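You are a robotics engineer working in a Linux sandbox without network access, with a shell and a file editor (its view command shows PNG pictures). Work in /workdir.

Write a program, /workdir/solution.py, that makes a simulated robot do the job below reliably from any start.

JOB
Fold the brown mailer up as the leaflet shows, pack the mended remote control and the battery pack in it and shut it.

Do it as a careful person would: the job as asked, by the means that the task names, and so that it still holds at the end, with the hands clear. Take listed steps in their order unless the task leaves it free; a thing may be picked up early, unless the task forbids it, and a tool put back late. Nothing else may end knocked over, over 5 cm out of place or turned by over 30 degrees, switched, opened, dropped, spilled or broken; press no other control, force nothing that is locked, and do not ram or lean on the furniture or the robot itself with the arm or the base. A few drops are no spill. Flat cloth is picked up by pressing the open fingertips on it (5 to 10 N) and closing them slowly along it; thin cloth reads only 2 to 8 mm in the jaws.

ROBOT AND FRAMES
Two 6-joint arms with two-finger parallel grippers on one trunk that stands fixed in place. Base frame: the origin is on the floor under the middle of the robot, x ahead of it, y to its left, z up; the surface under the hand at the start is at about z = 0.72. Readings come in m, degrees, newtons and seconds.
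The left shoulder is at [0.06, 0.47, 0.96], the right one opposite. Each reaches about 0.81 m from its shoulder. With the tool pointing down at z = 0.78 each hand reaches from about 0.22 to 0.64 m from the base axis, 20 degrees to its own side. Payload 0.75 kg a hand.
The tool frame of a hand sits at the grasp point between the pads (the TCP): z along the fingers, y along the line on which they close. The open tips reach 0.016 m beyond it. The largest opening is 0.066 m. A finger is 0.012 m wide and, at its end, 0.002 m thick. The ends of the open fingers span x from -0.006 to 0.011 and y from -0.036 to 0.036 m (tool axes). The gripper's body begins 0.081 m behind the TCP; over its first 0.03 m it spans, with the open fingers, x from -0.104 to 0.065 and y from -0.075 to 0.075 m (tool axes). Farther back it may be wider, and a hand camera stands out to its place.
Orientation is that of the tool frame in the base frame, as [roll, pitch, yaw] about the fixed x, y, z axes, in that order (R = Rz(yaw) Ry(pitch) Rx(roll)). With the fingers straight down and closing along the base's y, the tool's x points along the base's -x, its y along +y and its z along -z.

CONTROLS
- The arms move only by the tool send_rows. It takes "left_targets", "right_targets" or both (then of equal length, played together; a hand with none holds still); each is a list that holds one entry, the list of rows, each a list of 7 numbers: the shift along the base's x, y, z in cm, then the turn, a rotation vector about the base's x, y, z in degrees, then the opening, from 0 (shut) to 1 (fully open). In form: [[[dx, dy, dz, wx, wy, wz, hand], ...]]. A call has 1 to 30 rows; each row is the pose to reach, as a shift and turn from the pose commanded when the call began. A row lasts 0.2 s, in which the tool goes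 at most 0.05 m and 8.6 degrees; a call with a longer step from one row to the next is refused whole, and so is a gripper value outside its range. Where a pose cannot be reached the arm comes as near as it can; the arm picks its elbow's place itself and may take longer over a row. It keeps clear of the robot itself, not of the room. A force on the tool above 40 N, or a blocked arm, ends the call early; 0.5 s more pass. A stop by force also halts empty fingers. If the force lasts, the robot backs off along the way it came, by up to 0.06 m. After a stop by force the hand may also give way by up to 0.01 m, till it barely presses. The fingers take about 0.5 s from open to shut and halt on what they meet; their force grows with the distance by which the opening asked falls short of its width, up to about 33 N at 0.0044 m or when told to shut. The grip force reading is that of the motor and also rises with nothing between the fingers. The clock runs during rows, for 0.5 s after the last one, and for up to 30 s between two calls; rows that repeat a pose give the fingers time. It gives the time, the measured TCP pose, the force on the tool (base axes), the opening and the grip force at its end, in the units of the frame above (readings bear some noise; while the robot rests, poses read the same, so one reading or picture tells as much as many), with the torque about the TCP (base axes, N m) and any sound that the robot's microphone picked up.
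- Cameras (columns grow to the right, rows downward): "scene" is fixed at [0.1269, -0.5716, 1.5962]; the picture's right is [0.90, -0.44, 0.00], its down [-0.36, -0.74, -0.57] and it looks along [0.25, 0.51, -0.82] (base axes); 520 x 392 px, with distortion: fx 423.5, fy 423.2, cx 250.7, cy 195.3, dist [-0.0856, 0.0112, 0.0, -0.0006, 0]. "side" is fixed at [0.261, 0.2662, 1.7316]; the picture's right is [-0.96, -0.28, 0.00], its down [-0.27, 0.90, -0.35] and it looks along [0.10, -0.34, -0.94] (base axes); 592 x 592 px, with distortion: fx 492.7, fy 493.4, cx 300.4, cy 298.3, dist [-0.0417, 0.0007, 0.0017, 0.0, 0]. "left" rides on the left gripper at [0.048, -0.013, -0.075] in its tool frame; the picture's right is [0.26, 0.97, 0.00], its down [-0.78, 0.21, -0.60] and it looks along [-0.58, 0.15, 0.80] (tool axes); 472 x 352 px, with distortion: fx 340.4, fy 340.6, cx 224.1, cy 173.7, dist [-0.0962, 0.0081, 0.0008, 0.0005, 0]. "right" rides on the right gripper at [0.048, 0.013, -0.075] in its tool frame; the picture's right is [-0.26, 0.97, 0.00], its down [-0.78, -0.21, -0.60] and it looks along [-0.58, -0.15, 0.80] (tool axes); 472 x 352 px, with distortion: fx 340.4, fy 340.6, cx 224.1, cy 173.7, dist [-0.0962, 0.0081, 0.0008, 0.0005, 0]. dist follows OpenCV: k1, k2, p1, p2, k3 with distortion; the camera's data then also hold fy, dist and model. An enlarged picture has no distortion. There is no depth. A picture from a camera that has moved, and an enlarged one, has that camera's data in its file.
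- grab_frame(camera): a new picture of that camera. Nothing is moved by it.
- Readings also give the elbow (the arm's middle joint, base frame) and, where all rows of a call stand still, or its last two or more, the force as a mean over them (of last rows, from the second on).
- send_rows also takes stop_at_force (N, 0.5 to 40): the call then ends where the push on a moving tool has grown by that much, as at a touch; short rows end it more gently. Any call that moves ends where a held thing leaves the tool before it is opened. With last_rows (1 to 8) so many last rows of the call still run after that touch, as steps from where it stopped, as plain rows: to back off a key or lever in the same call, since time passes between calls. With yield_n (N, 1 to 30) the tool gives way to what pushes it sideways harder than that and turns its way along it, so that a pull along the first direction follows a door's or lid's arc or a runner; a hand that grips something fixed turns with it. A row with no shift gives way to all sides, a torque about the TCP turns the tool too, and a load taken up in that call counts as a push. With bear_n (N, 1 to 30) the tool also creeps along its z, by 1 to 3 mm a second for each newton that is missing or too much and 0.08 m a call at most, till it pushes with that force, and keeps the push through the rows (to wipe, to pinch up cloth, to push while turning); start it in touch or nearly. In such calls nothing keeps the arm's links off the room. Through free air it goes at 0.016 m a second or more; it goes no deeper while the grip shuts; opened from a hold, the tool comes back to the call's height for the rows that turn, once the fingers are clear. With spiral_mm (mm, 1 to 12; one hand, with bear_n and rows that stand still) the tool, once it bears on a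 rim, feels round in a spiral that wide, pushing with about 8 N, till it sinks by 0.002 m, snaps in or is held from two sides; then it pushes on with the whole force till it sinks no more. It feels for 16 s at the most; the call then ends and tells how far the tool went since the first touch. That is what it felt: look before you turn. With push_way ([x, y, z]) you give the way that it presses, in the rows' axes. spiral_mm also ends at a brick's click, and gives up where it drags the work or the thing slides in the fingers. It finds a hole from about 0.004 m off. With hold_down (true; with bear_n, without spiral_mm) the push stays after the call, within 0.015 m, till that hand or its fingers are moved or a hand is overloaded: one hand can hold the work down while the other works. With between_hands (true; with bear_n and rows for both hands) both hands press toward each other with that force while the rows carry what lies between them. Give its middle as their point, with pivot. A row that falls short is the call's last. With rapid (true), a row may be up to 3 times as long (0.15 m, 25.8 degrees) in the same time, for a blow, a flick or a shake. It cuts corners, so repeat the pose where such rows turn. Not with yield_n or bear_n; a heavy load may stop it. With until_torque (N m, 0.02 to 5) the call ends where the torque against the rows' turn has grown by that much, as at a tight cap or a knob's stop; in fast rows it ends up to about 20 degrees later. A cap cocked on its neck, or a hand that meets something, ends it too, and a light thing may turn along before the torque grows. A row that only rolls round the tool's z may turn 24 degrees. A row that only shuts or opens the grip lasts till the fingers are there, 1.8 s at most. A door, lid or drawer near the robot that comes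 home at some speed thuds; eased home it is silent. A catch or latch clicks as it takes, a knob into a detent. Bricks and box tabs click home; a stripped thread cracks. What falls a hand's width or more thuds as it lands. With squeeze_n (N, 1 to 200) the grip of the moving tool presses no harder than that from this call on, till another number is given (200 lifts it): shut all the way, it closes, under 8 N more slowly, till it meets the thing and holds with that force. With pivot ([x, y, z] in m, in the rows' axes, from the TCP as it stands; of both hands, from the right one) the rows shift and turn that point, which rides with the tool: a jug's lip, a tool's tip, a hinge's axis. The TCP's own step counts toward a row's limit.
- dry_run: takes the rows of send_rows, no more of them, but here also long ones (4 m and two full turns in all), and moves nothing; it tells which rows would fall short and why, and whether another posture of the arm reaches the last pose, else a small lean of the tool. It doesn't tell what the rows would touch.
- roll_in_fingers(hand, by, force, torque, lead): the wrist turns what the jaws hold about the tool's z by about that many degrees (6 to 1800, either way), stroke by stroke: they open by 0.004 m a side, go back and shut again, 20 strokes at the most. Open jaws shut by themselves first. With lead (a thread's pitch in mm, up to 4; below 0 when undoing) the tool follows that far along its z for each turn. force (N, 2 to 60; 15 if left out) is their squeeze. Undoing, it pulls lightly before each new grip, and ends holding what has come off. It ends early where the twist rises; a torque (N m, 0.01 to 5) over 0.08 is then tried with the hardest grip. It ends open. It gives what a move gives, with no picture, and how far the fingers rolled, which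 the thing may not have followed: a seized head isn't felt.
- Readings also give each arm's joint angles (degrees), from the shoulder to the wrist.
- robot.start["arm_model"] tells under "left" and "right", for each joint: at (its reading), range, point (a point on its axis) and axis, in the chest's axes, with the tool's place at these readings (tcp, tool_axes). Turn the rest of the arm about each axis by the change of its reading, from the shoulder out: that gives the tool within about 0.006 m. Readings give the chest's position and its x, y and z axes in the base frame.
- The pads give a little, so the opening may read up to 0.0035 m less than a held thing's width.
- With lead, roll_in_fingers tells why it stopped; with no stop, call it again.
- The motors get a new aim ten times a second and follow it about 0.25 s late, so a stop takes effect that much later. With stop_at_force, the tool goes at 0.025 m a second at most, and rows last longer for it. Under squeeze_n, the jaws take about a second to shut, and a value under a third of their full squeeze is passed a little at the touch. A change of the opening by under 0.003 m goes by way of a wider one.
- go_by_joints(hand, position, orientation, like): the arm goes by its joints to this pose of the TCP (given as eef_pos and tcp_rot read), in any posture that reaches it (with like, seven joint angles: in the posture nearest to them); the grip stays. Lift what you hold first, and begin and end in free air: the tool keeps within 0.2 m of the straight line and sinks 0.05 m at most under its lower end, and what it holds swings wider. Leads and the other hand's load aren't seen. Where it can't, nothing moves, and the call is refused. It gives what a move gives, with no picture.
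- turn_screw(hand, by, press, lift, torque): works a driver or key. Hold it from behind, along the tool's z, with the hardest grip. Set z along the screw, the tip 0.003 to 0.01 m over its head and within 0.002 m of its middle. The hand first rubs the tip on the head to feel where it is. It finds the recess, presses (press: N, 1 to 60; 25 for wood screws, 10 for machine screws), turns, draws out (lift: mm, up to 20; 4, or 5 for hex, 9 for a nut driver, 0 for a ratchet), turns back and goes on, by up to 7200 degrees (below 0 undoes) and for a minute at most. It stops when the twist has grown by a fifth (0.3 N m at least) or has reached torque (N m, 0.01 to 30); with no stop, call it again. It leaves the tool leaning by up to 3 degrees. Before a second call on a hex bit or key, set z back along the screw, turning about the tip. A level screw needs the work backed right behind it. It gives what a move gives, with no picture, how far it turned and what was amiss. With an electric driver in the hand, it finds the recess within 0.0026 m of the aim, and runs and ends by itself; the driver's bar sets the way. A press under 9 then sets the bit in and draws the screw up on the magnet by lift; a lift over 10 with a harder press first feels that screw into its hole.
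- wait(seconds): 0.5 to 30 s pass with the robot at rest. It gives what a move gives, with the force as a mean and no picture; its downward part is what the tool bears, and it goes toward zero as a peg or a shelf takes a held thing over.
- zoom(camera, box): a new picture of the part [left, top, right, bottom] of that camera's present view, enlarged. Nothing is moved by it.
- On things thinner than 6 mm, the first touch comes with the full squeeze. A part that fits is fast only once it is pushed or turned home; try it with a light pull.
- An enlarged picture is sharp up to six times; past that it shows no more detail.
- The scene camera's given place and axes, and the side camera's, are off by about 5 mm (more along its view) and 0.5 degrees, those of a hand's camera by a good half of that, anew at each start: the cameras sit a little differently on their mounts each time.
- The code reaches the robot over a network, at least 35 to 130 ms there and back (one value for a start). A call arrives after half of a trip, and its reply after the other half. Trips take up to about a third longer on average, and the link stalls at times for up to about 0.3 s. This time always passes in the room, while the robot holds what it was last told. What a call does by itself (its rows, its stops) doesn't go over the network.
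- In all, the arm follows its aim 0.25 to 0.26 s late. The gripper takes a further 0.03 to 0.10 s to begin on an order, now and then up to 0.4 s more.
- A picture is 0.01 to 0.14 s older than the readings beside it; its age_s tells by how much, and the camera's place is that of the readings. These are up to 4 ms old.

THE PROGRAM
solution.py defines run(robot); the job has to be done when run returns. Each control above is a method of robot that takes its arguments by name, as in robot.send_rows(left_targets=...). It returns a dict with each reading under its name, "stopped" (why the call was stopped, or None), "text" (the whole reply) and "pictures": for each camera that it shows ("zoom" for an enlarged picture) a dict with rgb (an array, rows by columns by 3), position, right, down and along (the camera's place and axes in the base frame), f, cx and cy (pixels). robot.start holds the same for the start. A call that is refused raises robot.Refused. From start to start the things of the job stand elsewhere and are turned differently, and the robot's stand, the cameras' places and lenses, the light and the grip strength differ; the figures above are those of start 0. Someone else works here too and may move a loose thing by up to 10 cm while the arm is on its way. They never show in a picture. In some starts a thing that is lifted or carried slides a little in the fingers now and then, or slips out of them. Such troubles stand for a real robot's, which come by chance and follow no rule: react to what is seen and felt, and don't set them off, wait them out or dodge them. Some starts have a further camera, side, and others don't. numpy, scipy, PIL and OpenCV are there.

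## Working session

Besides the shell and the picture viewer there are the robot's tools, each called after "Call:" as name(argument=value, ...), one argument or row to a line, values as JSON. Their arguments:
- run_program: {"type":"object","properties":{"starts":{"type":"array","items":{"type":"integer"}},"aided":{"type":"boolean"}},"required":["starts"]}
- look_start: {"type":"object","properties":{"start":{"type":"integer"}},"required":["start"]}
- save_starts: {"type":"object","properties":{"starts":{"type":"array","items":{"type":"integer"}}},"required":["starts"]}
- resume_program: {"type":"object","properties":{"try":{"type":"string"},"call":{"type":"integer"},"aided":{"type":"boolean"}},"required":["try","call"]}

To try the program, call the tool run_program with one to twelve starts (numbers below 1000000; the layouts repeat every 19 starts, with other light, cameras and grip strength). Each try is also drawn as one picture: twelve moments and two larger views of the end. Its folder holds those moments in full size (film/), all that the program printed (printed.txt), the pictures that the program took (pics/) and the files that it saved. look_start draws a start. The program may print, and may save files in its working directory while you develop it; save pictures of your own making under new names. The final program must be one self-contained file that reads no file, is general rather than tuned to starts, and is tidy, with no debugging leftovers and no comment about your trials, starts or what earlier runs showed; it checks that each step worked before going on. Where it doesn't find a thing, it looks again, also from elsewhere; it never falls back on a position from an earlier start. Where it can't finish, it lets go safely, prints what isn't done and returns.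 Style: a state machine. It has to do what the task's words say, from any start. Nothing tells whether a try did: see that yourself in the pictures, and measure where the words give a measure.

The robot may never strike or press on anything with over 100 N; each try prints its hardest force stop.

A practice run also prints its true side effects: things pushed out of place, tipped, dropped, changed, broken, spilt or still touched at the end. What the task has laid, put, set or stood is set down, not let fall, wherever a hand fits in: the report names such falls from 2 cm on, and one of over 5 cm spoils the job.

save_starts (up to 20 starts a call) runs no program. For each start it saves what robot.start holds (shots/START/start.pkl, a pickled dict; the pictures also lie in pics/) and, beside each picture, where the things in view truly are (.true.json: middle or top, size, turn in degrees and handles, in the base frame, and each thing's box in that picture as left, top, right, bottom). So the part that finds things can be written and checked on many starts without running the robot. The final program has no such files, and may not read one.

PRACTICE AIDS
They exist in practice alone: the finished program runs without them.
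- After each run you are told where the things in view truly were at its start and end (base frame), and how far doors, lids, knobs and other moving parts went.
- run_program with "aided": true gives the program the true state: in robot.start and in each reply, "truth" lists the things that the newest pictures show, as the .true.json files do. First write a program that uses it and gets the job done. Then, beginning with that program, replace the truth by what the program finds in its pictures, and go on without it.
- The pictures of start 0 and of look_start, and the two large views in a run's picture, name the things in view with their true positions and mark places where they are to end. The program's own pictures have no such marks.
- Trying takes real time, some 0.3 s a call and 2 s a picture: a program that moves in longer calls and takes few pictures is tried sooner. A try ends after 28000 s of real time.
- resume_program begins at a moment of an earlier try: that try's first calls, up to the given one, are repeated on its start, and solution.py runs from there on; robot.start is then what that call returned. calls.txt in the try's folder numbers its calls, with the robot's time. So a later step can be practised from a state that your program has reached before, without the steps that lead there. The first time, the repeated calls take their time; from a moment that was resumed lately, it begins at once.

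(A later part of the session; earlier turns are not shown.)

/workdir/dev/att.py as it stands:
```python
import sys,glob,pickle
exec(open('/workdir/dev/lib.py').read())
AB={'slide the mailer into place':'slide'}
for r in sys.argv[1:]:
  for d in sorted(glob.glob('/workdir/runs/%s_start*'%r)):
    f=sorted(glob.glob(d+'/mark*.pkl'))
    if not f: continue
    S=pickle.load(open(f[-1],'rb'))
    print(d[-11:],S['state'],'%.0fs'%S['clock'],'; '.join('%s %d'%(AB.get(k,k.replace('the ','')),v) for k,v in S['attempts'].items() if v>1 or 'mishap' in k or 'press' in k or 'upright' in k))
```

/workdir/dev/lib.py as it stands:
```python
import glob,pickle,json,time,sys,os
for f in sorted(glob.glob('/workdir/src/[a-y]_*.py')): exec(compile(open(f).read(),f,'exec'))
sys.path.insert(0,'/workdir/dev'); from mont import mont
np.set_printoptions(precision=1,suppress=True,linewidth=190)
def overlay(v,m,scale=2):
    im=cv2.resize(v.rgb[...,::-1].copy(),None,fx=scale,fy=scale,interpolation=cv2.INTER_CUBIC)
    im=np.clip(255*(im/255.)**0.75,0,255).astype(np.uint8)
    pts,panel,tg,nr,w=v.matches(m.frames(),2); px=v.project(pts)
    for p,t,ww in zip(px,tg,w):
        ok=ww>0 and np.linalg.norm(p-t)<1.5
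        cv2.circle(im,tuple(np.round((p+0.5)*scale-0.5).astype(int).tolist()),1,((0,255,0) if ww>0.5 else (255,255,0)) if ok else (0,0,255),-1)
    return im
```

Call:
run_program(
  starts=[19,20,21,41,23,45,30,31,32,35],
  aided=true,
)

```text
start 19: the program ran to its end; ended at 729 s after 323 calls; force stops 0; side effects: none; picture: runs/090_start19/film.png
truly, at the start (base frame, m): brown mailer middle [0.339, 0.045, 0.721], turned -97.0 degrees; mended remote control middle [0.27, -0.321, 0.728], turned -86.0 degrees; brown mailer inside top [0.343, 0.044, 0.723], turned -97.0 degrees; battery pack middle [0.475, -0.362, 0.728], turned -88.0 degrees; brown mailer right inner wall middle [0.316, -0.15, 0.721], turned to 0.0 degrees (shut 90.0, open 0.0); brown mailer back wall middle [0.428, 0.034, 0.721], turned to -0.0 degrees (shut 90.0, open 0.0); brown mailer front wall middle [0.25, 0.055, 0.721], turned to 0.0 degrees (shut 90.0, open 0.0); brown mailer right wall top middle [0.32, -0.117, 0.721], turned to 0.0 degrees (shut 90.0, open 0.0); brown mailer left outer wall middle [0.354, 0.173, 0.721], turned to -0.0 degrees (shut 90.0, open 0.0); brown mailer right outer wall middle [0.324, -0.083, 0.721], turned to -0.0 degrees (shut 90.0, open 0.0); brown mailer left back ear middle [0.441, 0.155, 0.721], turned to 0.0 degrees (shut 90.0, open 0.0); brown mailer right back ear middle [0.412, -0.086, 0.721], turned to 0.0 degrees (shut 90.0, open 0.0); brown mailer left front ear middle [0.265, 0.175, 0.721], turned to -0.0 degrees (shut 90.0, open 0.0); brown mailer left wall top middle [0.358, 0.206, 0.721], turned to 0.0 degrees (shut 90.0, open 0.0); brown mailer right front ear middle [0.237, -0.065, 0.721], turned to -0.0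 degrees (shut 90.0, open 0.0); brown mailer lid middle [0.515, 0.024, 0.721], turned to -0.0 degrees (shut 90.0, open 0.0)
truly, at the end (base frame, m): brown mailer middle [0.367, 0.0, 0.721], turned -89.0 degrees; mended remote control middle [0.353, -0.002, 0.731], turned -179.0 degrees; brown mailer inside top [0.371, 0.0, 0.723], turned -89.0 degrees; battery pack middle [0.397, -0.002, 0.731], turned 90.0 degrees; brown mailer left wall top middle [0.365, 0.095, 0.783], turned to 81.7 degrees (shut 90.0, open 0.0); brown mailer right wall top middle [0.369, -0.095, 0.783], turned to 81.3 degrees (shut 90.0, open 0.0); brown mailer right front ear middle [0.334, -0.096, 0.752], turned to 89.5 degrees (shut 90.0, open 0.0); brown mailer left outer wall middle [0.365, 0.098, 0.752], turned to 89.6 degrees (shut 90.0, open 0.0); brown mailer left front ear middle [0.331, 0.094, 0.752], turned to 89.5 degrees (shut 90.0, open 0.0); brown mailer right outer wall middle [0.369, -0.099, 0.752], turned to 89.6 degrees (shut 90.0, open 0.0); brown mailer left inner wall middle [0.365, 0.091, 0.753], turned to 97.6 degrees (shut 90.0, open 0.0); brown mailer left lid wing middle [0.365, 0.087, 0.758], turned to 89.1 degrees (shut 90.0, open 0.0); brown mailer left back ear middle [0.397, 0.095, 0.75], turned to 89.5 degrees (shut 90.0, open 0.0); brown mailer right inner wall middle [0.368, -0.092, 0.754], turned to 97.9 degrees (shut 90.0, open 0.0); brown mailer right lid wing middle [0.369, -0.086, 0.758], turned to 92.3 degrees (shut 90.0, open 0.0); brown mailer right back ear middle [0.401, -0.095, 0.75], turned to 89.5 degrees (shut 90.0, open 0.0)
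truly, parts that move: brown mailer right inner wall turns from 90 (shut) to 0 (open) degrees: 0 at the start, -1.2 to 106.7 on the way, 97.9 at the end; brown mailer back wall turns from 90 (shut) to 0 (open) degrees: -0 at the start, -0 to 91.3 on the way, 91.3 at the end; brown mailer front wall turns from 90 (shut) to 0 (open) degrees: 0 at the start, 0 to 144.3 on the way, 87.5 at the end; brown mailer right wall top turns from 90 (shut) to 0 (open) degrees: 0 at the start, 0 to 85.1 on the way, 81.3 at the end; brown mailer left outer wall turns from 90 (shut) to 0 (open) degrees: -0 at the start, -0.4 to 90.4 on the way, 89.6 at the end; brown mailer right outer wall turns from 90 (shut) to 0 (open) degrees: -0 at the start, -0.3 to 90.4 on the way, 89.6 at the end; brown mailer left back ear turns from 90 (shut) to 0 (open) degrees: 0 at the start, -6.7 to 150.5 on the way, 89.5 at the end; brown mailer right back ear turns from 90 (shut) to 0 (open) degrees: 0 at the start, -1.2 to 150.4 on the way, 89.5 at the end
The mailer is folded, packed and shut.

start 20: the program ran to its end; ended at 752 s after 347 calls; force stops 0; side effects: none; picture: runs/090_start20/film.png
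truly, at the start (base frame, m): brown mailer middle [0.324, -0.006, 0.721], turned -129.0 degrees; mended remote control middle [0.304, -0.343, 0.728], turned -63.0 degrees; brown mailer inside top [0.327, -0.008, 0.723], turned -129.0 degrees; battery pack middle [0.454, -0.37, 0.728], turned -108.0 degrees; brown mailer front wall middle [0.255, 0.05, 0.721], turned to 0.0 degrees (shut 90.0, open 0.0); brown mailer right outer wall middle [0.244, -0.106, 0.721], turned to -0.0 degrees (shut 90.0, open 0.0); brown mailer right front ear middle [0.18, -0.045, 0.721], turned to -0.0 degrees (shut 90.0, open 0.0); brown mailer back wall middle [0.394, -0.061, 0.721], turned to -0.0 degrees (shut 90.0, open 0.0); brown mailer right wall top middle [0.223, -0.133, 0.721], turned to 0.0 degrees (shut 90.0, open 0.0); brown mailer right back ear middle [0.318, -0.155, 0.721], turned to 0.0 degrees (shut 90.0, open 0.0); brown mailer left outer wall middle [0.405, 0.095, 0.721], turned to -0.0 degrees (shut 90.0, open 0.0); brown mailer left front ear middle [0.331, 0.144, 0.721], turned to -0.0 degrees (shut 90.0, open 0.0); brown mailer right inner wall middle [0.202, -0.159, 0.721], turned to 0.0 degrees (shut 90.0, open 0.0); brown mailer left back ear middle [0.469, 0.034, 0.721], turned to 0.0 degrees (shut 90.0, open 0.0); brown mailer left wall top middle [0.426, 0.122, 0.721], turned to 0.0 degrees (shut 90.0, open 0.0); brown mailer lid middle [0.463, -0.116, 0.721], turned to -0.0 degrees (shut 90.0, open 0.0)
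truly, at the end (base frame, m): brown mailer middle [0.367, 0.0, 0.721], turned -88.0 degrees; mended remote control middle [0.356, -0.002, 0.731], turned -178.0 degrees; brown mailer inside top [0.371, 0.0, 0.723], turned -88.0 degrees; battery pack middle [0.403, -0.001, 0.731], turned 93.0 degrees; brown mailer right wall top middle [0.37, -0.095, 0.783], turned to 79.9 degrees (shut 90.0, open 0.0); brown mailer right front ear middle [0.336, -0.096, 0.751], turned to 89.5 degrees (shut 90.0, open 0.0); brown mailer left wall top middle [0.363, 0.095, 0.783], turned to 81.6 degrees (shut 90.0, open 0.0); brown mailer right outer wall middle [0.37, -0.099, 0.752], turned to 89.6 degrees (shut 90.0, open 0.0); brown mailer right inner wall middle [0.37, -0.092, 0.754], turned to 99.3 degrees (shut 90.0, open 0.0); brown mailer left outer wall middle [0.363, 0.098, 0.752], turned to 89.6 degrees (shut 90.0, open 0.0); brown mailer right lid wing middle [0.37, -0.086, 0.758], turned to 92.9 degrees (shut 90.0, open 0.0); brown mailer left front ear middle [0.33, 0.094, 0.751], turned to 89.5 degrees (shut 90.0, open 0.0); brown mailer left inner wall middle [0.363, 0.091, 0.753], turned to 97.7 degrees (shut 90.0, open 0.0); brown mailer left lid wing middle [0.364, 0.085, 0.758], turned to 93.2 degrees (shut 90.0, open 0.0); brown mailer left back ear middle [0.395, 0.096, 0.75], turned to 89.5 degrees (shut 90.0, open 0.0); brown mailer front wall middle [0.307, -0.002, 0.752], turned to 88.3 degrees (shut 90.0, open 0.0)
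truly, parts that move: brown mailer front wall turns from 90 (shut) to 0 (open) degrees: 0 at the start, 0 to 143.6 on the way, 88.3 at the end; brown mailer right outer wall turns from 90 (shut) to 0 (open) degrees: -0 at the start, -0.3 to 90.4 on the way, 89.6 at the end; brown mailer right front ear turns from 90 (shut) to 0 (open) degrees: -0 at the start, -20.1 to 151 on the way, 89.5 at the end; brown mailer back wall turns from 90 (shut) to 0 (open) degrees: -0 at the start, -0 to 91.2 on the way, 91.2 at the end; brown mailer right wall top turns from 90 (shut) to 0 (open) degrees: 0 at the start, 0 to 82.7 on the way, 79.9 at the end; brown mailer right back ear turns from 90 (shut) to 0 (open) degrees: 0 at the start, -1.2 to 152.1 on the way, 89.5 at the end; brown mailer left outer wall turns from 90 (shut) to 0 (open) degrees: -0 at the start, -0.3 to 90.4 on the way, 89.6 at the end; brown mailer left front ear turns from 90 (shut) to 0 (open) degrees: -0 at the start, -20.1 to 149 on the way, 89.5 at the end
The mailer is folded, packed and shut.

start 21: the program ran to its end; ended at 733 s after 342 calls; force stops 0; side effects: none; picture: runs/090_start21/film.png
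truly, at the start (base frame, m): brown mailer middle [0.326, 0.012, 0.721], turned -55.0 degrees; mended remote control middle [0.248, -0.323, 0.728], turned -93.0 degrees; brown mailer inside top [0.329, 0.014, 0.723], turned -55.0 degrees; battery pack middle [0.473, -0.335, 0.728], turned -110.0 degrees; brown mailer front wall middle [0.253, -0.04, 0.721], turned to 0.0 degrees (shut 90.0, open 0.0); brown mailer left front ear middle [0.184, 0.059, 0.721], turned to -0.0 degrees (shut 90.0, open 0.0); brown mailer right front ear middle [0.324, -0.138, 0.721], turned to -0.0 degrees (shut 90.0, open 0.0); brown mailer left outer wall middle [0.251, 0.117, 0.721], turned to -0.0 degrees (shut 90.0, open 0.0); brown mailer right outer wall middle [0.401, -0.093, 0.721], turned to -0.0 degrees (shut 90.0, open 0.0); brown mailer back wall middle [0.399, 0.064, 0.721], turned to -0.0 degrees (shut 90.0, open 0.0); brown mailer left wall top middle [0.231, 0.145, 0.721], turned to 0.0 degrees (shut 90.0, open 0.0); brown mailer right wall top middle [0.42, -0.121, 0.721], turned to 0.0 degrees (shut 90.0, open 0.0); brown mailer left back ear middle [0.327, 0.162, 0.721], turned to 0.0 degrees (shut 90.0, open 0.0); brown mailer right back ear middle [0.468, -0.036, 0.721], turned to 0.0 degrees (shut 90.0, open 0.0); brown mailer left inner wall middle [0.212, 0.172, 0.721], turned to 0.0 degrees (shut 90.0, open 0.0); brown mailer right inner wall middle [0.44, -0.148, 0.721], turned to 0.0 degrees (shut 90.0, open 0.0)
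truly, at the end (base frame, m): brown mailer middle [0.374, -0.002, 0.721], turned -90.0 degrees; mended remote control middle [0.36, -0.002, 0.731], turned 178.0 degrees; brown mailer inside top [0.378, -0.002, 0.723], turned -90.0 degrees; battery pack middle [0.405, 0.0, 0.731], turned 91.0 degrees; brown mailer right wall top middle [0.374, -0.097, 0.783], turned to 78.4 degrees (shut 90.0, open 0.0); brown mailer right front ear middle [0.341, -0.097, 0.751], turned to 89.5 degrees (shut 90.0, open 0.0); brown mailer left wall top middle [0.375, 0.094, 0.783], turned to 82.2 degrees (shut 90.0, open 0.0); brown mailer right outer wall middle [0.374, -0.1, 0.752], turned to 89.7 degrees (shut 90.0, open 0.0); brown mailer right inner wall middle [0.374, -0.093, 0.754], turned to 100.8 degrees (shut 90.0, open 0.0); brown mailer left outer wall middle [0.375, 0.097, 0.752], turned to 89.6 degrees (shut 90.0, open 0.0); brown mailer right lid wing middle [0.374, -0.088, 0.758], turned to 91.5 degrees (shut 90.0, open 0.0); brown mailer left front ear middle [0.341, 0.094, 0.751], turned to 89.5 degrees (shut 90.0, open 0.0); brown mailer left inner wall middle [0.375, 0.09, 0.753], turned to 97.0 degrees (shut 90.0, open 0.0); brown mailer left lid wing middle [0.375, 0.084, 0.758], turned to 92.8 degrees (shut 90.0, open 0.0); brown mailer left back ear middle [0.407, 0.093, 0.75], turned to 89.5 degrees (shut 90.0, open 0.0); brown mailer right back ear middle [0.406, -0.097, 0.75], turned to 89.5 degrees (shut 90.0, open 0.0)
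truly, parts that move: brown mailer front wall turns from 90 (shut) to 0 (open) degrees: 0 at the start, 0 to 143 on the way, 88.3 at the end; brown mailer left front ear turns from 90 (shut) to 0 (open) degrees: -0 at the start, -18.5 to 151.2 on the way, 89.5 at the end; brown mailer right front ear turns from 90 (shut) to 0 (open) degrees: -0 at the start, -18.5 to 152 on the way, 89.5 at the end; brown mailer left outer wall turns from 90 (shut) to 0 (open) degrees: -0 at the start, -0.3 to 90.4 on the way, 89.6 at the end; brown mailer right outer wall turns from 90 (shut) to 0 (open) degrees: -0 at the start, -0.2 to 90.4 on the way, 89.7 at the end; brown mailer back wall turns from 90 (shut) to 0 (open) degrees: -0 at the start, -0 to 91.3 on the way, 91.3 at the end; brown mailer left wall top turns from 90 (shut) to 0 (open) degrees: 0 at the start, 0 to 87.8 on the way, 82.2 at the end; brown mailer right wall top turns from 90 (shut) to 0 (open) degrees: 0 at the start, 0 to 79.6 on the way, 78.4 at the end
The mailer is folded, packed and shut.

start 41: the program ran to its end; ended at 775 s after 339 calls; force stops 0; side effects: none; picture: runs/090_start41/film.png
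truly, at the start (base frame, m): brown mailer middle [0.323, 0.057, 0.721], turned -66.0 degrees; mended remote control middle [0.32, -0.329, 0.728], turned -111.0 degrees; brown mailer inside top [0.327, 0.058, 0.723], turned -66.0 degrees; battery pack middle [0.447, -0.333, 0.728], turned -88.0 degrees; brown mailer back wall middle [0.405, 0.092, 0.721], turned to -0.0 degrees (shut 90.0, open 0.0); brown mailer front wall middle [0.241, 0.021, 0.721], turned to 0.0 degrees (shut 90.0, open 0.0); brown mailer right outer wall middle [0.374, -0.062, 0.721], turned to -0.0 degrees (shut 90.0, open 0.0); brown mailer right back ear middle [0.452, -0.019, 0.721], turned to 0.0 degrees (shut 90.0, open 0.0); brown mailer left outer wall middle [0.271, 0.175, 0.721], turned to -0.0 degrees (shut 90.0, open 0.0); brown mailer left back ear middle [0.355, 0.203, 0.721], turned to 0.0 degrees (shut 90.0, open 0.0); brown mailer lid middle [0.486, 0.128, 0.721], turned to -0.0 degrees (shut 90.0, open 0.0); brown mailer right wall top middle [0.388, -0.093, 0.721], turned to 0.0 degrees (shut 90.0, open 0.0); brown mailer right front ear middle [0.291, -0.09, 0.721], turned to -0.0 degrees (shut 90.0, open 0.0); brown mailer left front ear middle [0.194, 0.132, 0.721], turned to -0.0 degrees (shut 90.0, open 0.0); brown mailer left wall top middle [0.258, 0.206, 0.721], turned to 0.0 degrees (shut 90.0, open 0.0); brown mailer right lid wing middle [0.53, 0.028, 0.721], turned to 0.0 degrees (shut 90.0, open 0.0)
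truly, at the end (base frame, m): brown mailer middle [0.376, -0.005, 0.721], turned -90.0 degrees; mended remote control middle [0.364, -0.003, 0.731], turned -180.0 degrees; battery pack middle [0.407, -0.007, 0.731], turned 91.0 degrees; brown mailer right wall top middle [0.376, -0.101, 0.783], turned to 78.7 degrees (shut 90.0, open 0.0); brown mailer right front ear middle [0.343, -0.101, 0.752], turned to 89.5 degrees (shut 90.0, open 0.0); brown mailer left wall top middle [0.375, 0.09, 0.783], turned to 81.5 degrees (shut 90.0, open 0.0); brown mailer right outer wall middle [0.376, -0.104, 0.752], turned to 89.6 degrees (shut 90.0, open 0.0); brown mailer right inner wall middle [0.376, -0.097, 0.754], turned to 100.5 degrees (shut 90.0, open 0.0); brown mailer left outer wall middle [0.375, 0.093, 0.752], turned to 89.6 degrees (shut 90.0, open 0.0); brown mailer right lid wing middle [0.377, -0.09, 0.758], turned to 96.0 degrees (shut 90.0, open 0.0); brown mailer left front ear middle [0.341, 0.089, 0.752], turned to 89.5 degrees (shut 90.0, open 0.0); brown mailer left inner wall middle [0.375, 0.086, 0.754], turned to 97.8 degrees (shut 90.0, open 0.0); brown mailer left lid wing middle [0.375, 0.082, 0.758], turned to 89.6 degrees (shut 90.0, open 0.0); brown mailer left back ear middle [0.407, 0.09, 0.75], turned to 89.5 degrees (shut 90.0, open 0.0); brown mailer right back ear middle [0.409, -0.1, 0.75], turned to 89.5 degrees (shut 90.0, open 0.0); brown mailer front wall middle [0.316, -0.006, 0.752], turned to 88.0 degrees (shut 90.0, open 0.0)
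truly, parts that move: brown mailer back wall turns from 90 (shut) to 0 (open) degrees: -0 at the start, -0.1 to 91.3 on the way, 91.3 at the end; brown mailer front wall turns from 90 (shut) to 0 (open) degrees: 0 at the start, 0 to 143.7 on the way, 88 at the end; brown mailer right outer wall turns from 90 (shut) to 0 (open) degrees: -0 at the start, -0.3 to 90.4 on the way, 89.6 at the end; brown mailer right back ear turns from 90 (shut) to 0 (open) degrees: 0 at the start, -1.2 to 151.9 on the way, 89.5 at the end; brown mailer left outer wall turns from 90 (shut) to 0 (open) degrees: -0 at the start, -0.3 to 90.4 on the way, 89.6 at the end; brown mailer left back ear turns from 90 (shut) to 0 (open) degrees: 0 at the start, -6.6 to 147.9 on the way, 89.5 at the end; brown mailer lid turns from 90 (shut) to 0 (open) degrees: -0 at the start, -0.3 to 91.1 on the way, 91.1 at the end; brown mailer right wall top turns from 90 (shut) to 0 (open) degrees: 0 at the start, 0 to 79.8 on the way, 78.7 at the end
The mailer is folded, packed and shut.

start 23: the program ran to its end; ended at 865 s after 408 calls; force stops 0; side effects: none; picture: runs/090_start23/film.png
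truly, at the start (base frame, m): brown mailer middle [0.281, 0.007, 0.721], turned -89.0 degrees; mended remote control middle [0.332, -0.328, 0.728], turned -115.0 degrees; brown mailer inside top [0.285, 0.007, 0.723], turned -89.0 degrees; battery pack middle [0.486, -0.394, 0.728], turned -116.0 degrees; brown mailer back wall middle [0.37, 0.008, 0.721], turned to -0.0 degrees (shut 90.0, open 0.0); brown mailer front wall middle [0.192, 0.005, 0.721], turned to 0.0 degrees (shut 90.0, open 0.0); brown mailer right outer wall middle [0.283, -0.122, 0.721], turned to -0.0 degrees (shut 90.0, open 0.0); brown mailer left outer wall middle [0.279, 0.136, 0.721], turned to -0.0 degrees (shut 90.0, open 0.0); brown mailer right back ear middle [0.371, -0.113, 0.721], turned to 0.0 degrees (shut 90.0, open 0.0); brown mailer left back ear middle [0.367, 0.129, 0.721], turned to 0.0 degrees (shut 90.0, open 0.0); brown mailer right front ear middle [0.194, -0.116, 0.721], turned to -0.0 degrees (shut 90.0, open 0.0); brown mailer left front ear middle [0.191, 0.126, 0.721], turned to -0.0 degrees (shut 90.0, open 0.0); brown mailer right wall top middle [0.283, -0.156, 0.721], turned to 0.0 degrees (shut 90.0, open 0.0); brown mailer left wall top middle [0.278, 0.169, 0.721], turned to 0.0 degrees (shut 90.0, open 0.0); brown mailer lid middle [0.458, 0.009, 0.721], turned to -0.0 degrees (shut 90.0, open 0.0); brown mailer right inner wall middle [0.284, -0.19, 0.721], turned to 0.0 degrees (shut 90.0, open 0.0)
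truly, at the end (base frame, m): brown mailer middle [0.371, -0.001, 0.721], turned -88.0 degrees; mended remote control middle [0.358, -0.004, 0.731], turned 2.0 degrees; brown mailer inside top [0.375, -0.001, 0.723], turned -88.0 degrees; battery pack middle [0.404, -0.001, 0.731], turned 93.0 degrees; brown mailer right wall top middle [0.375, -0.097, 0.783], turned to 81.4 degrees (shut 90.0, open 0.0); brown mailer right front ear middle [0.341, -0.098, 0.752], turned to 89.5 degrees (shut 90.0, open 0.0); brown mailer left wall top middle [0.368, 0.094, 0.783], turned to 83.1 degrees (shut 90.0, open 0.0); brown mailer right outer wall middle [0.375, -0.1, 0.752], turned to 89.6 degrees (shut 90.0, open 0.0); brown mailer right inner wall middle [0.375, -0.093, 0.754], turned to 97.8 degrees (shut 90.0, open 0.0); brown mailer left outer wall middle [0.368, 0.097, 0.752], turned to 89.6 degrees (shut 90.0, open 0.0); brown mailer right lid wing middle [0.376, -0.087, 0.758], turned to 93.9 degrees (shut 90.0, open 0.0); brown mailer left front ear middle [0.334, 0.092, 0.752], turned to 89.5 degrees (shut 90.0, open 0.0); brown mailer left inner wall middle [0.368, 0.09, 0.753], turned to 96.2 degrees (shut 90.0, open 0.0); brown mailer left lid wing middle [0.37, 0.085, 0.758], turned to 92.3 degrees (shut 90.0, open 0.0); brown mailer left back ear middle [0.401, 0.095, 0.751], turned to 89.5 degrees (shut 90.0, open 0.0); brown mailer right back ear middle [0.407, -0.095, 0.751], turned to 89.5 degrees (shut 90.0, open 0.0)
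truly, parts that move: brown mailer back wall turns from 90 (shut) to 0 (open) degrees: -0 at the start, -0 to 90.2 on the way, 90.2 at the end; brown mailer front wall turns from 90 (shut) to 0 (open) degrees: 0 at the start, 0 to 141.1 on the way, 87.9 at the end; brown mailer right outer wall turns from 90 (shut) to 0 (open) degrees: -0 at the start, -0.3 to 90.4 on the way, 89.6 at the end; brown mailer left outer wall turns from 90 (shut) to 0 (open) degrees: -0 at the start, -0.3 to 90.4 on the way, 89.6 at the end; brown mailer right back ear turns from 90 (shut) to 0 (open) degrees: 0 at the start, -1.2 to 150.5 on the way, 89.5 at the end; brown mailer left back ear turns from 90 (shut) to 0 (open) degrees: 0 at the start, -5.9 to 152.1 on the way, 89.5 at the end; brown mailer right front ear turns from 90 (shut) to 0 (open) degrees: -0 at the start, -13.1 to 153.4 on the way, 89.5 at the end; brown mailer left front ear turns from 90 (shut) to 0 (open) degrees: -0 at the start, -13.1 to 148.3 on the way, 89.5 at the end
The mailer is folded, packed and shut.

start 45: the program ran to its end; ended at 728 s after 341 calls; force stops 0; side effects: none; picture: runs/090_start45/film.png
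truly, at the start (base frame, m): brown mailer middle [0.295, 0.055, 0.721], turned -86.0 degrees; mended remote control middle [0.278, -0.357, 0.728], turned -94.0 degrees; brown mailer inside top [0.299, 0.055, 0.723], turned -86.0 degrees; battery pack middle [0.424, -0.351, 0.728], turned -101.0 degrees; brown mailer right back ear middle [0.391, -0.06, 0.721], turned to 0.0 degrees (shut 90.0, open 0.0); brown mailer right outer wall middle [0.303, -0.074, 0.721], turned to -0.0 degrees (shut 90.0, open 0.0); brown mailer back wall middle [0.384, 0.061, 0.721], turned to -0.0 degrees (shut 90.0, open 0.0); brown mailer right wall top middle [0.305, -0.107, 0.721], turned to 0.0 degrees (shut 90.0, open 0.0); brown mailer right inner wall middle [0.307, -0.141, 0.721], turned to 0.0 degrees (shut 90.0, open 0.0); brown mailer right lid wing middle [0.48, -0.043, 0.721], turned to 0.0 degrees (shut 90.0, open 0.0); brown mailer right front ear middle [0.215, -0.071, 0.721], turned to -0.0 degrees (shut 90.0, open 0.0); brown mailer lid middle [0.472, 0.066, 0.721], turned to -0.0 degrees (shut 90.0, open 0.0); brown mailer front wall middle [0.206, 0.049, 0.721], turned to 0.0 degrees (shut 90.0, open 0.0); brown mailer left back ear middle [0.375, 0.182, 0.721], turned to 0.0 degrees (shut 90.0, open 0.0); brown mailer left outer wall middle [0.287, 0.184, 0.721], turned to -0.0 degrees (shut 90.0, open 0.0); brown mailer left lid wing middle [0.466, 0.176, 0.721], turned to 0.0 degrees (shut 90.0, open 0.0)
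truly, at the end (base frame, m): brown mailer middle [0.364, -0.002, 0.721], turned -89.0 degrees; mended remote control middle [0.355, -0.002, 0.731], turned 179.0 degrees; brown mailer inside top [0.368, -0.002, 0.723], turned -89.0 degrees; battery pack middle [0.397, -0.004, 0.731], turned 90.0 degrees; brown mailer right wall top middle [0.365, -0.097, 0.783], turned to 79.1 degrees (shut 90.0, open 0.0); brown mailer right front ear middle [0.332, -0.098, 0.752], turned to 89.5 degrees (shut 90.0, open 0.0); brown mailer left wall top middle [0.363, 0.093, 0.783], turned to 82.4 degrees (shut 90.0, open 0.0); brown mailer right outer wall middle [0.366, -0.101, 0.752], turned to 89.6 degrees (shut 90.0, open 0.0); brown mailer right inner wall middle [0.365, -0.094, 0.754], turned to 100.1 degrees (shut 90.0, open 0.0); brown mailer right lid wing middle [0.366, -0.088, 0.758], turned to 94.2 degrees (shut 90.0, open 0.0); brown mailer left outer wall middle [0.363, 0.096, 0.752], turned to 89.6 degrees (shut 90.0, open 0.0); brown mailer left front ear middle [0.33, 0.093, 0.752], turned to 89.5 degrees (shut 90.0, open 0.0); brown mailer left inner wall middle [0.363, 0.089, 0.753], turned to 96.8 degrees (shut 90.0, open 0.0); brown mailer left lid wing middle [0.364, 0.085, 0.758], turned to 89.6 degrees (shut 90.0, open 0.0); brown mailer left back ear middle [0.395, 0.093, 0.75], turned to 89.5 degrees (shut 90.0, open 0.0); brown mailer right back ear middle [0.398, -0.097, 0.75], turned to 89.5 degrees (shut 90.0, open 0.0)
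truly, parts that move: brown mailer right back ear turns from 90 (shut) to 0 (open) degrees: 0 at the start, -1.2 to 150.2 on the way, 89.5 at the end; brown mailer right outer wall turns from 90 (shut) to 0 (open) degrees: -0 at the start, -0.2 to 90.4 on the way, 89.6 at the end; brown mailer back wall turns from 90 (shut) to 0 (open) degrees: -0 at the start, -0 to 91.3 on the way, 91.3 at the end; brown mailer right wall top turns from 90 (shut) to 0 (open) degrees: 0 at the start, 0 to 80.4 on the way, 79.1 at the end; brown mailer right inner wall turns from 90 (shut) to 0 (open) degrees: 0 at the start, -1.3 to 109.8 on the way, 100.1 at the end; brown mailer right lid wing turns from 90 (shut) to 0 (open) degrees: 0 at the start, -2.1 to 162.6 on the way, 94.2 at the end; brown mailer right front ear turns from 90 (shut) to 0 (open) degrees: -0 at the start, -20.7 to 147.2 on the way, 89.5 at the end; brown mailer lid turns from 90 (shut) to 0 (open) degrees: -0 at the start, -0.6 to 91.1 on the way, 91.1 at the end
The mailer is folded, packed and shut.

start 30: the program ran to its end; ended at 742 s after 346 calls; force stops 0; side effects: none; picture: runs/090_start30/film.png
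truly, at the start (base frame, m): brown mailer middle [0.316, -0.001, 0.721], turned -84.0 degrees; mended remote control middle [0.298, -0.304, 0.728], turned -78.0 degrees; brown mailer inside top [0.32, 0.0, 0.723], turned -84.0 degrees; battery pack middle [0.422, -0.343, 0.728], turned -92.0 degrees; brown mailer back wall middle [0.405, 0.009, 0.721], turned to -0.0 degrees (shut 90.0, open 0.0); brown mailer left back ear middle [0.39, 0.129, 0.721], turned to 0.0 degrees (shut 90.0, open 0.0); brown mailer left outer wall middle [0.302, 0.128, 0.721], turned to -0.0 degrees (shut 90.0, open 0.0); brown mailer front wall middle [0.227, -0.01, 0.721], turned to 0.0 degrees (shut 90.0, open 0.0); brown mailer left wall top middle [0.298, 0.161, 0.721], turned to 0.0 degrees (shut 90.0, open 0.0); brown mailer right inner wall middle [0.336, -0.196, 0.721], turned to 0.0 degrees (shut 90.0, open 0.0); brown mailer lid middle [0.492, 0.018, 0.721], turned to -0.0 degrees (shut 90.0, open 0.0); brown mailer left front ear middle [0.215, 0.111, 0.721], turned to -0.0 degrees (shut 90.0, open 0.0); brown mailer left lid wing middle [0.481, 0.127, 0.721], turned to 0.0 degrees (shut 90.0, open 0.0); brown mailer left inner wall middle [0.295, 0.195, 0.721], turned to 0.0 degrees (shut 90.0, open 0.0); brown mailer right back ear middle [0.416, -0.112, 0.721], turned to 0.0 degrees (shut 90.0, open 0.0); brown mailer right outer wall middle [0.329, -0.129, 0.721], turned to -0.0 degrees (shut 90.0, open 0.0)
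truly, at the end (base frame, m): brown mailer middle [0.364, -0.005, 0.721], turned -92.0 degrees; mended remote control middle [0.351, -0.001, 0.731], turned 179.0 degrees; brown mailer inside top [0.368, -0.005, 0.723], turned -92.0 degrees; battery pack middle [0.397, -0.005, 0.731], turned 89.0 degrees; brown mailer right wall top middle [0.361, -0.1, 0.783], turned to 79.7 degrees (shut 90.0, open 0.0); brown mailer right front ear middle [0.327, -0.099, 0.752], turned to 89.5 degrees (shut 90.0, open 0.0); brown mailer right outer wall middle [0.361, -0.103, 0.752], turned to 89.6 degrees (shut 90.0, open 0.0); brown mailer left wall top middle [0.367, 0.09, 0.783], turned to 82.1 degrees (shut 90.0, open 0.0); brown mailer right inner wall middle [0.361, -0.096, 0.754], turned to 99.5 degrees (shut 90.0, open 0.0); brown mailer right lid wing middle [0.362, -0.09, 0.758], turned to 93.2 degrees (shut 90.0, open 0.0); brown mailer left outer wall middle [0.367, 0.094, 0.752], turned to 89.6 degrees (shut 90.0, open 0.0); brown mailer left front ear middle [0.333, 0.091, 0.752], turned to 89.5 degrees (shut 90.0, open 0.0); brown mailer left inner wall middle [0.367, 0.087, 0.753], turned to 97.2 degrees (shut 90.0, open 0.0); brown mailer right back ear middle [0.393, -0.101, 0.75], turned to 89.5 degrees (shut 90.0, open 0.0); brown mailer left lid wing middle [0.367, 0.082, 0.758], turned to 89.9 degrees (shut 90.0, open 0.0); brown mailer left back ear middle [0.399, 0.089, 0.75], turned to 89.5 degrees (shut 90.0, open 0.0)
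truly, parts that move: brown mailer back wall turns from 90 (shut) to 0 (open) degrees: -0 at the start, -0 to 91.3 on the way, 91.3 at the end; brown mailer left back ear turns from 90 (shut) to 0 (open) degrees: 0 at the start, -5.8 to 149.1 on the way, 89.5 at the end; brown mailer left outer wall turns from 90 (shut) to 0 (open) degrees: -0 at the start, -0.4 to 90.4 on the way, 89.6 at the end; brown mailer front wall turns from 90 (shut) to 0 (open) degrees: 0 at the start, 0 to 144.6 on the way, 87.3 at the end; brown mailer left wall top turns from 90 (shut) to 0 (open) degrees: 0 at the start, 0 to 86.6 on the way, 82.1 at the end; brown mailer right inner wall turns from 90 (shut) to 0 (open) degrees: 0 at the start, -1.2 to 110.3 on the way, 99.5 at the end; brown mailer lid turns from 90 (shut) to 0 (open) degrees: -0 at the start, -1.8 to 91.1 on the way, 91 at the end; brown mailer left front ear turns from 90 (shut) to 0 (open) degrees: -0 at the start, -22.9 to 151.9 on the way, 89.5 at the end
The mailer is folded, packed and shut.

start 31: the program ran to its end; ended at 588 s after 285 calls; force stops 0; side effects: none; picture: runs/090_start31/film.png
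truly, at the start (base frame, m): brown mailer middle [0.303, 0.06, 0.721], turned -104.0 degrees; mended remote control middle [0.303, -0.299, 0.728], turned -86.0 degrees; brown mailer inside top [0.307, 0.059, 0.723], turned -104.0 degrees; battery pack middle [0.41, -0.367, 0.728], turned -90.0 degrees; brown mailer right inner wall middle [0.254, -0.13, 0.721], turned to 0.0 degrees (shut 90.0, open 0.0); brown mailer right outer wall middle [0.271, -0.065, 0.721], turned to -0.0 degrees (shut 90.0, open 0.0); brown mailer right wall top middle [0.262, -0.098, 0.721], turned to 0.0 degrees (shut 90.0, open 0.0); brown mailer front wall middle [0.217, 0.082, 0.721], turned to 0.0 degrees (shut 90.0, open 0.0); brown mailer back wall middle [0.39, 0.037, 0.721], turned to -0.0 degrees (shut 90.0, open 0.0); brown mailer right front ear middle [0.187, -0.036, 0.721], turned to -0.0 degrees (shut 90.0, open 0.0); brown mailer right back ear middle [0.358, -0.08, 0.721], turned to 0.0 degrees (shut 90.0, open 0.0); brown mailer right lid wing middle [0.449, -0.091, 0.721], turned to 0.0 degrees (shut 90.0, open 0.0); brown mailer left outer wall middle [0.335, 0.185, 0.721], turned to -0.0 degrees (shut 90.0, open 0.0); brown mailer lid middle [0.475, 0.015, 0.721], turned to -0.0 degrees (shut 90.0, open 0.0); brown mailer left front ear middle [0.248, 0.199, 0.721], turned to -0.0 degrees (shut 90.0, open 0.0); brown mailer left back ear middle [0.419, 0.155, 0.721], turned to 0.0 degrees (shut 90.0, open 0.0)
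truly, at the end (base frame, m): brown mailer middle [0.373, 0.009, 0.721], turned -90.0 degrees; mended remote control middle [0.303, -0.299, 0.728], turned -86.0 degrees; brown mailer inside top [0.377, 0.009, 0.723], turned -90.0 degrees; battery pack middle [0.41, -0.367, 0.728], turned -90.0 degrees; brown mailer left lid wing middle [0.44, 0.119, 0.84], turned to 0.4 degrees (shut 90.0, open 0.0); brown mailer tuck flap middle [0.44, 0.009, 0.923], turned to 0.3 degrees (shut 90.0, open 0.0); brown mailer right lid wing middle [0.443, -0.1, 0.84], turned to -1.0 degrees (shut 90.0, open 0.0); brown mailer right inner wall middle [0.374, -0.1, 0.787], turned to 72.2 degrees (shut 90.0, open 0.0); brown mailer right wall top middle [0.375, -0.128, 0.773], turned to 34.9 degrees (shut 90.0, open 0.0); brown mailer left front ear middle [0.336, 0.104, 0.753], turned to 87.5 degrees (shut 90.0, open 0.0); brown mailer left inner wall middle [0.372, 0.204, 0.726], turned to -0.5 degrees (shut 90.0, open 0.0); brown mailer left back ear middle [0.411, 0.104, 0.755], turned to 89.5 degrees (shut 90.0, open 0.0); brown mailer lid middle [0.441, 0.009, 0.839], turned to 10.8 degrees (shut 90.0, open 0.0); brown mailer left wall top middle [0.372, 0.171, 0.722], turned to 8.0 degrees (shut 90.0, open 0.0); brown mailer right front ear middle [0.338, -0.088, 0.753], turned to 86.9 degrees (shut 90.0, open 0.0); brown mailer right outer wall middle [0.374, -0.109, 0.746], turned to 51.9 degrees (shut 90.0, open 0.0)
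truly, parts that move: brown mailer right inner wall turns from 90 (shut) to 0 (open) degrees: 0 at the start, -1.2 to 124.1 on the way, 72.2 at the end; brown mailer right outer wall turns from 90 (shut) to 0 (open) degrees: -0 at the start, -0.3 to 90.5 on the way, 51.9 at the end; brown mailer right wall top turns from 90 (shut) to 0 (open) degrees: 0 at the start, 0 to 61.6 on the way, 34.9 at the end; brown mailer front wall turns from 90 (shut) to 0 (open) degrees: 0 at the start, 0 to 140.6 on the way, 83.7 at the end; brown mailer back wall turns from 90 (shut) to 0 (open) degrees: -0 at the start, -0 to 82.6 on the way, 80.4 at the end; brown mailer right front ear turns from 90 (shut) to 0 (open) degrees: -0 at the start, -12.1 to 147.2 on the way, 86.9 at the end; brown mailer right back ear turns from 90 (shut) to 0 (open) degrees: 0 at the start, -1.2 to 157.5 on the way, 89 at the end; brown mailer right lid wing turns from 90 (shut) to 0 (open) degrees: 0 at the start, -2.7 to 0.1 on the way, -1 at the end
Not done: could not lock the right side wall; the steps from 'side walls' on are left.

start 32: the program ran to its end; ended at 913 s after 410 calls; force stops 0; side effects: none; picture: runs/090_start32/film.png
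truly, at the start (base frame, m): brown mailer middle [0.298, 0.064, 0.721], turned -64.0 degrees; mended remote control middle [0.314, -0.312, 0.728], turned -87.0 degrees; brown mailer inside top [0.302, 0.066, 0.723], turned -64.0 degrees; battery pack middle [0.427, -0.321, 0.728], turned -62.0 degrees; brown mailer back wall middle [0.379, 0.103, 0.721], turned to -0.0 degrees (shut 90.0, open 0.0); brown mailer lid middle [0.458, 0.141, 0.721], turned to -0.0 degrees (shut 90.0, open 0.0); brown mailer right back ear middle [0.431, -0.007, 0.721], turned to 0.0 degrees (shut 90.0, open 0.0); brown mailer right lid wing middle [0.507, 0.043, 0.721], turned to 0.0 degrees (shut 90.0, open 0.0); brown mailer right outer wall middle [0.355, -0.052, 0.721], turned to -0.0 degrees (shut 90.0, open 0.0); brown mailer left back ear middle [0.325, 0.211, 0.721], turned to 0.0 degrees (shut 90.0, open 0.0); brown mailer tuck flap middle [0.534, 0.178, 0.721], turned to -0.0 degrees (shut 90.0, open 0.0); brown mailer left lid wing middle [0.411, 0.24, 0.721], turned to 0.0 degrees (shut 90.0, open 0.0); brown mailer right wall top middle [0.37, -0.083, 0.721], turned to 0.0 degrees (shut 90.0, open 0.0); brown mailer left outer wall middle [0.242, 0.18, 0.721], turned to -0.0 degrees (shut 90.0, open 0.0); brown mailer right inner wall middle [0.384, -0.113, 0.721], turned to 0.0 degrees (shut 90.0, open 0.0); brown mailer front wall middle [0.218, 0.025, 0.721], turned to 0.0 degrees (shut 90.0, open 0.0)
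truly, at the end (base frame, m): brown mailer middle [0.363, -0.006, 0.721], turned -91.0 degrees; mended remote control middle [0.35, -0.009, 0.731], turned -180.0 degrees; brown mailer inside top [0.367, -0.006, 0.723], turned -91.0 degrees; battery pack middle [0.398, -0.005, 0.731], turned 92.0 degrees; brown mailer right wall top middle [0.362, -0.101, 0.783], turned to 80.1 degrees (shut 90.0, open 0.0); brown mailer right front ear middle [0.328, -0.101, 0.751], turned to 89.5 degrees (shut 90.0, open 0.0); brown mailer left wall top middle [0.364, 0.089, 0.783], turned to 81.5 degrees (shut 90.0, open 0.0); brown mailer right outer wall middle [0.362, -0.104, 0.752], turned to 89.6 degrees (shut 90.0, open 0.0); brown mailer right inner wall middle [0.362, -0.097, 0.754], turned to 99.1 degrees (shut 90.0, open 0.0); brown mailer left outer wall middle [0.364, 0.093, 0.752], turned to 89.6 degrees (shut 90.0, open 0.0); brown mailer right lid wing middle [0.362, -0.093, 0.758], turned to 89.1 degrees (shut 90.0, open 0.0); brown mailer left front ear middle [0.331, 0.09, 0.751], turned to 89.5 degrees (shut 90.0, open 0.0); brown mailer left inner wall middle [0.364, 0.086, 0.754], turned to 97.7 degrees (shut 90.0, open 0.0); brown mailer left lid wing middle [0.364, 0.081, 0.758], turned to 89.5 degrees (shut 90.0, open 0.0); brown mailer left back ear middle [0.396, 0.089, 0.75], turned to 89.5 degrees (shut 90.0, open 0.0); brown mailer right back ear middle [0.394, -0.101, 0.75], turned to 89.5 degrees (shut 90.0, open 0.0)
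truly, parts that move: brown mailer back wall turns from 90 (shut) to 0 (open) degrees: -0 at the start, -0 to 91.3 on the way, 91.3 at the end; brown mailer lid turns from 90 (shut) to 0 (open) degrees: -0 at the start, -12.2 to 91.1 on the way, 91.1 at the end; brown mailer right back ear turns from 90 (shut) to 0 (open) degrees: 0 at the start, -1.2 to 143.5 on the way, 89.5 at the end; brown mailer right lid wing turns from 90 (shut) to 0 (open) degrees: 0 at the start, -1.6 to 157.9 on the way, 89.1 at the end; brown mailer right outer wall turns from 90 (shut) to 0 (open) degrees: -0 at the start, -0.3 to 90.4 on the way, 89.6 at the end; brown mailer left back ear turns from 90 (shut) to 0 (open) degrees: 0 at the start, -7.6 to 144.1 on the way, 89.5 at the end; brown mailer tuck flap turns from 90 (shut) to 0 (open) degrees: -0 at the start, -0 to 128.8 on the way, 88.5 at the end; brown mailer left lid wing turns from 90 (shut) to 0 (open) degrees: 0 at the start, 0 to 161.7 on the way, 89.5 at the end
The mailer is folded, packed and shut.

start 35: the program ran to its end; ended at 661 s after 323 calls; force stops 0; side effects: none; picture: runs/090_start35/film.png
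truly, at the start (base frame, m): brown mailer middle [0.294, 0.036, 0.721], turned -110.0 degrees; mended remote control middle [0.301, -0.346, 0.728], turned -66.0 degrees; brown mailer inside top [0.298, 0.035, 0.723], turned -110.0 degrees; battery pack middle [0.474, -0.387, 0.728], turned -115.0 degrees; brown mailer back wall middle [0.378, 0.005, 0.721], turned to -0.0 degrees (shut 90.0, open 0.0); brown mailer right back ear middle [0.335, -0.108, 0.721], turned to 0.0 degrees (shut 90.0, open 0.0); brown mailer lid middle [0.461, -0.025, 0.721], turned to -0.0 degrees (shut 90.0, open 0.0); brown mailer right outer wall middle [0.25, -0.085, 0.721], turned to -0.0 degrees (shut 90.0, open 0.0); brown mailer right lid wing middle [0.424, -0.128, 0.721], turned to 0.0 degrees (shut 90.0, open 0.0); brown mailer left back ear middle [0.419, 0.119, 0.721], turned to 0.0 degrees (shut 90.0, open 0.0); brown mailer right wall top middle [0.238, -0.117, 0.721], turned to 0.0 degrees (shut 90.0, open 0.0); brown mailer front wall middle [0.21, 0.067, 0.721], turned to 0.0 degrees (shut 90.0, open 0.0); brown mailer left outer wall middle [0.339, 0.157, 0.721], turned to -0.0 degrees (shut 90.0, open 0.0); brown mailer left lid wing middle [0.499, 0.077, 0.721], turned to 0.0 degrees (shut 90.0, open 0.0); brown mailer right front ear middle [0.17, -0.047, 0.721], turned to -0.0 degrees (shut 90.0, open 0.0); brown mailer right inner wall middle [0.227, -0.148, 0.721], turned to 0.0 degrees (shut 90.0, open 0.0)
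truly, at the end (base frame, m): brown mailer middle [0.385, 0.002, 0.721], turned -84.0 degrees; mended remote control middle [0.301, -0.346, 0.728], turned -66.0 degrees; brown mailer inside top [0.389, 0.002, 0.723], turned -84.0 degrees; battery pack middle [0.474, -0.387, 0.728], turned -115.0 degrees; brown mailer left lid wing middle [0.435, 0.117, 0.84], turned to 1.1 degrees (shut 90.0, open 0.0); brown mailer left inner wall middle [0.374, 0.109, 0.787], turned to 70.0 degrees (shut 90.0, open 0.0); brown mailer left wall top middle [0.372, 0.137, 0.773], turned to 36.3 degrees (shut 90.0, open 0.0); brown mailer tuck flap middle [0.44, 0.007, 0.923], turned to 0.9 degrees (shut 90.0, open 0.0); brown mailer right lid wing middle [0.457, -0.101, 0.84], turned to -0.9 degrees (shut 90.0, open 0.0); brown mailer left outer wall middle [0.374, 0.118, 0.746], turned to 51.9 degrees (shut 90.0, open 0.0); brown mailer right wall top middle [0.394, -0.093, 0.783], turned to 79.4 degrees (shut 90.0, open 0.0); brown mailer left front ear middle [0.343, 0.093, 0.751], turned to 89.4 degrees (shut 90.0, open 0.0); brown mailer left back ear middle [0.412, 0.103, 0.753], turned to 83.2 degrees (shut 90.0, open 0.0); brown mailer lid middle [0.447, 0.008, 0.839], turned to 10.4 degrees (shut 90.0, open 0.0); brown mailer right front ear middle [0.361, -0.096, 0.751], turned to 89.5 degrees (shut 90.0, open 0.0); brown mailer right outer wall middle [0.395, -0.096, 0.752], turned to 89.6 degrees (shut 90.0, open 0.0)
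truly, parts that move: brown mailer back wall turns from 90 (shut) to 0 (open) degrees: -0 at the start, -0 to 84.2 on the way, 83.6 at the end; brown mailer right back ear turns from 90 (shut) to 0 (open) degrees: 0 at the start, -1.2 to 145.2 on the way, 89.5 at the end; brown mailer lid turns from 90 (shut) to 0 (open) degrees: -0 at the start, -0 to 24.9 on the way, 10.4 at the end; brown mailer right outer wall turns from 90 (shut) to 0 (open) degrees: -0 at the start, -0.3 to 90.4 on the way, 89.6 at the end; brown mailer right lid wing turns from 90 (shut) to 0 (open) degrees: 0 at the start, -1.8 to 0.1 on the way, -0.9 at the end; brown mailer left back ear turns from 90 (shut) to 0 (open) degrees: 0 at the start, -9.3 to 141.6 on the way, 83.2 at the end; brown mailer right wall top turns from 90 (shut) to 0 (open) degrees: 0 at the start, 0 to 82 on the way, 79.4 at the end; brown mailer front wall turns from 90 (shut) to 0 (open) degrees: 0 at the start, 0 to 142.4 on the way, 89.8 at the end
Not done: could not lock the left side wall; the steps from 'side walls' on are left.
```

```bash
cd /workdir; python3 dev/att.py 090; for s in 31 35; do echo == $s; sed -n '/m.* back_wall/,$p' runs/090_start$s/log.txt | cut -c1-150; done
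```

```text
090_start19 shut 729s slide 3; set walls upright 1
090_start20 shut 751s slide 5; set walls upright 1
090_start21 shut 733s slide 5; set walls upright 1
090_start23 shut 865s slide 5; lift right side 2; set walls upright 1; lock left side wall 2; go on after mishaps 2; pack remote control 2
090_start30 shut 742s slide 4; set walls upright 1
090_start31 side_walls 582s slide 5; set walls upright 1; lock right side wall 4
090_start32 shut 912s slide 6; fold front wall up 2; set walls upright 1; pack remote control 2; go on after mishaps 1; fold lid's flaps with right hand 3
090_start35 side_walls 654s slide 5; lift right side 2; set walls upright 1; lock left side wall 4
090_start41 shut 775s slide 3; lift lid off table 2; go on after mishaps 1; set walls upright 1
090_start45 shut 728s slide 4; set walls upright 1
== 31
-- m10 back_wall (call 132)
look13 255s [385.8   2.6 -88.8] back=82 lid=12 Lbe=-1 | err [-0.2 -0.3  0. ]  q0.98 
-- m12 ears (call 146)
look14 307s [386.4   2.3 -88.7] front=80 back=76 Rfe=87 | err [-0.5  0.4 -0.2] Lw=-4 q0.98 
look15 362s [385.8   2.2 -88.6] front=80 back=77 Lfe=88 Lbe=90 | err [-0.4  0.1 -0.1] Lw=-4 Li=4 q0.97 
-- m15 walls_upright (call 179)
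look16 399s [383.8   3.4 -88.1] front=84 back=82 | err [ 0.5 -0.   0.2] Lw=-4 Li=4 q0.97 
-- m17 side_walls (call 193)
look17 428s [384.3   9.1 -87.6] front=90 Rbe=93 | err [ 1.   1.1 -0.1] Lw=-4 Li=4 q0.91 
look18 434s [384.3   9.2 -87.6] front=84 Rt=9 Ri=26 | err [-0.2 -0.3 -0. ] Rt=-9 Ri=8 Lw=-4 Li=4 q0.98 
look19 464s [381.3  10.9 -87.6] front=88 Ro=48 | err [0.8 0.1 0. ] Li=4 q0.89 
look20 498s [379.1  10.2 -88.4] front=84 Rt=34 Ri=71 | err [-0.3 -0.  -0.1] Rt=-21 Ri=23 Lw=-4 Li=4 q0.96 
look21 540s [378.3   9.6 -88.8] Ro=52 Rt=35 Ri=72 | err [-0.2  0.7  0.1] Rt=-20 Ri=22 Lbe=4 Li=4 q0.97 
look22 582s [373.4   9.6 -89.4] Ro=52 Rt=35 Ri=72 | err [ 0.2  0.1 -0.2] Rt=-22 Ri=24 Lbe=4 Lw=-4 Li=4 q0.97 
Not done: could not lock the right side wall; the steps from 'side walls' on are left.
== 35
-- m11 back_wall (call 141)
look14 272s [385.4   2.6 -88.4] back=82 lid=12 Lbe=-1 | err [ 0.2 -1.   0.2] Rw=-4 Li=4 q0.95 
-- m13 ears (call 157)
look15 325s [386.5   1.8 -88.1] front=81 back=68 Rfe=88 | err [-0.9 -0.   0. ]  q0.99 
look16 383s [385.9   1.3 -88. ] front=79 back=65 Rbe=85 Lfe=89 Lbe=83 | err [-0.3 -0.7 -0.1]  q0.99 
-- m16 walls_upright (call 195)
look17 421s [383.9   1.6 -87.3] front=85 back=82 | err [-0.1 -1.1  0. ] Rw=-4 q0.98 
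-- m18 side_walls (call 210)
look18 449s [381.5   5.6 -86.1] front=89 Ro=49 | err [ 0.2  0.6 -0.1] Li=4 q0.91 
   TEXT heard: click, click
look19 477s [381.5   6.  -86.1] back=84 Ro=90 Rt=79 | err [-0.4 -0.7 -0. ]  q0.98 
look20 503s [386.8   1.7 -87.3] Rbe=90 Ri=100 | err [-0.1 -3.2  0.1] Ro=5 q0.86 
look21 510s [386.8   1.8 -87.3] Lo=0 Lt=8 Li=30 | err [-0.5 -0.9  0. ] Lt=21 Li=-25 q0.98 
look22 537s [391.5  -1.9 -87.9] Lo=48 | err [-1.  -2.4 -0. ] Rw=-4 Ro=4 q0.77 
look23 572s [386.9   0.7 -86.3] Lo=52 Lt=34 Li=70 | err [-0.8  0.1  0.1] Lt=9 Li=-8 q0.96 
look24 615s [387.1  -0.1 -85.3] Lo=52 Lt=35 Li=70 | err [-1.3  0.1 -0.1] Rw=-4 Lt=9 Li=-9 q0.94 
look25 654s [388.9   0.3 -84.6] Lo=52 Lt=36 Li=70 | err [-1.1 -0.1 -0.1] Lt=12 Li=-11 q0.95 
Not done: could not lock the left side wall; the steps from 'side walls' on are left.
```

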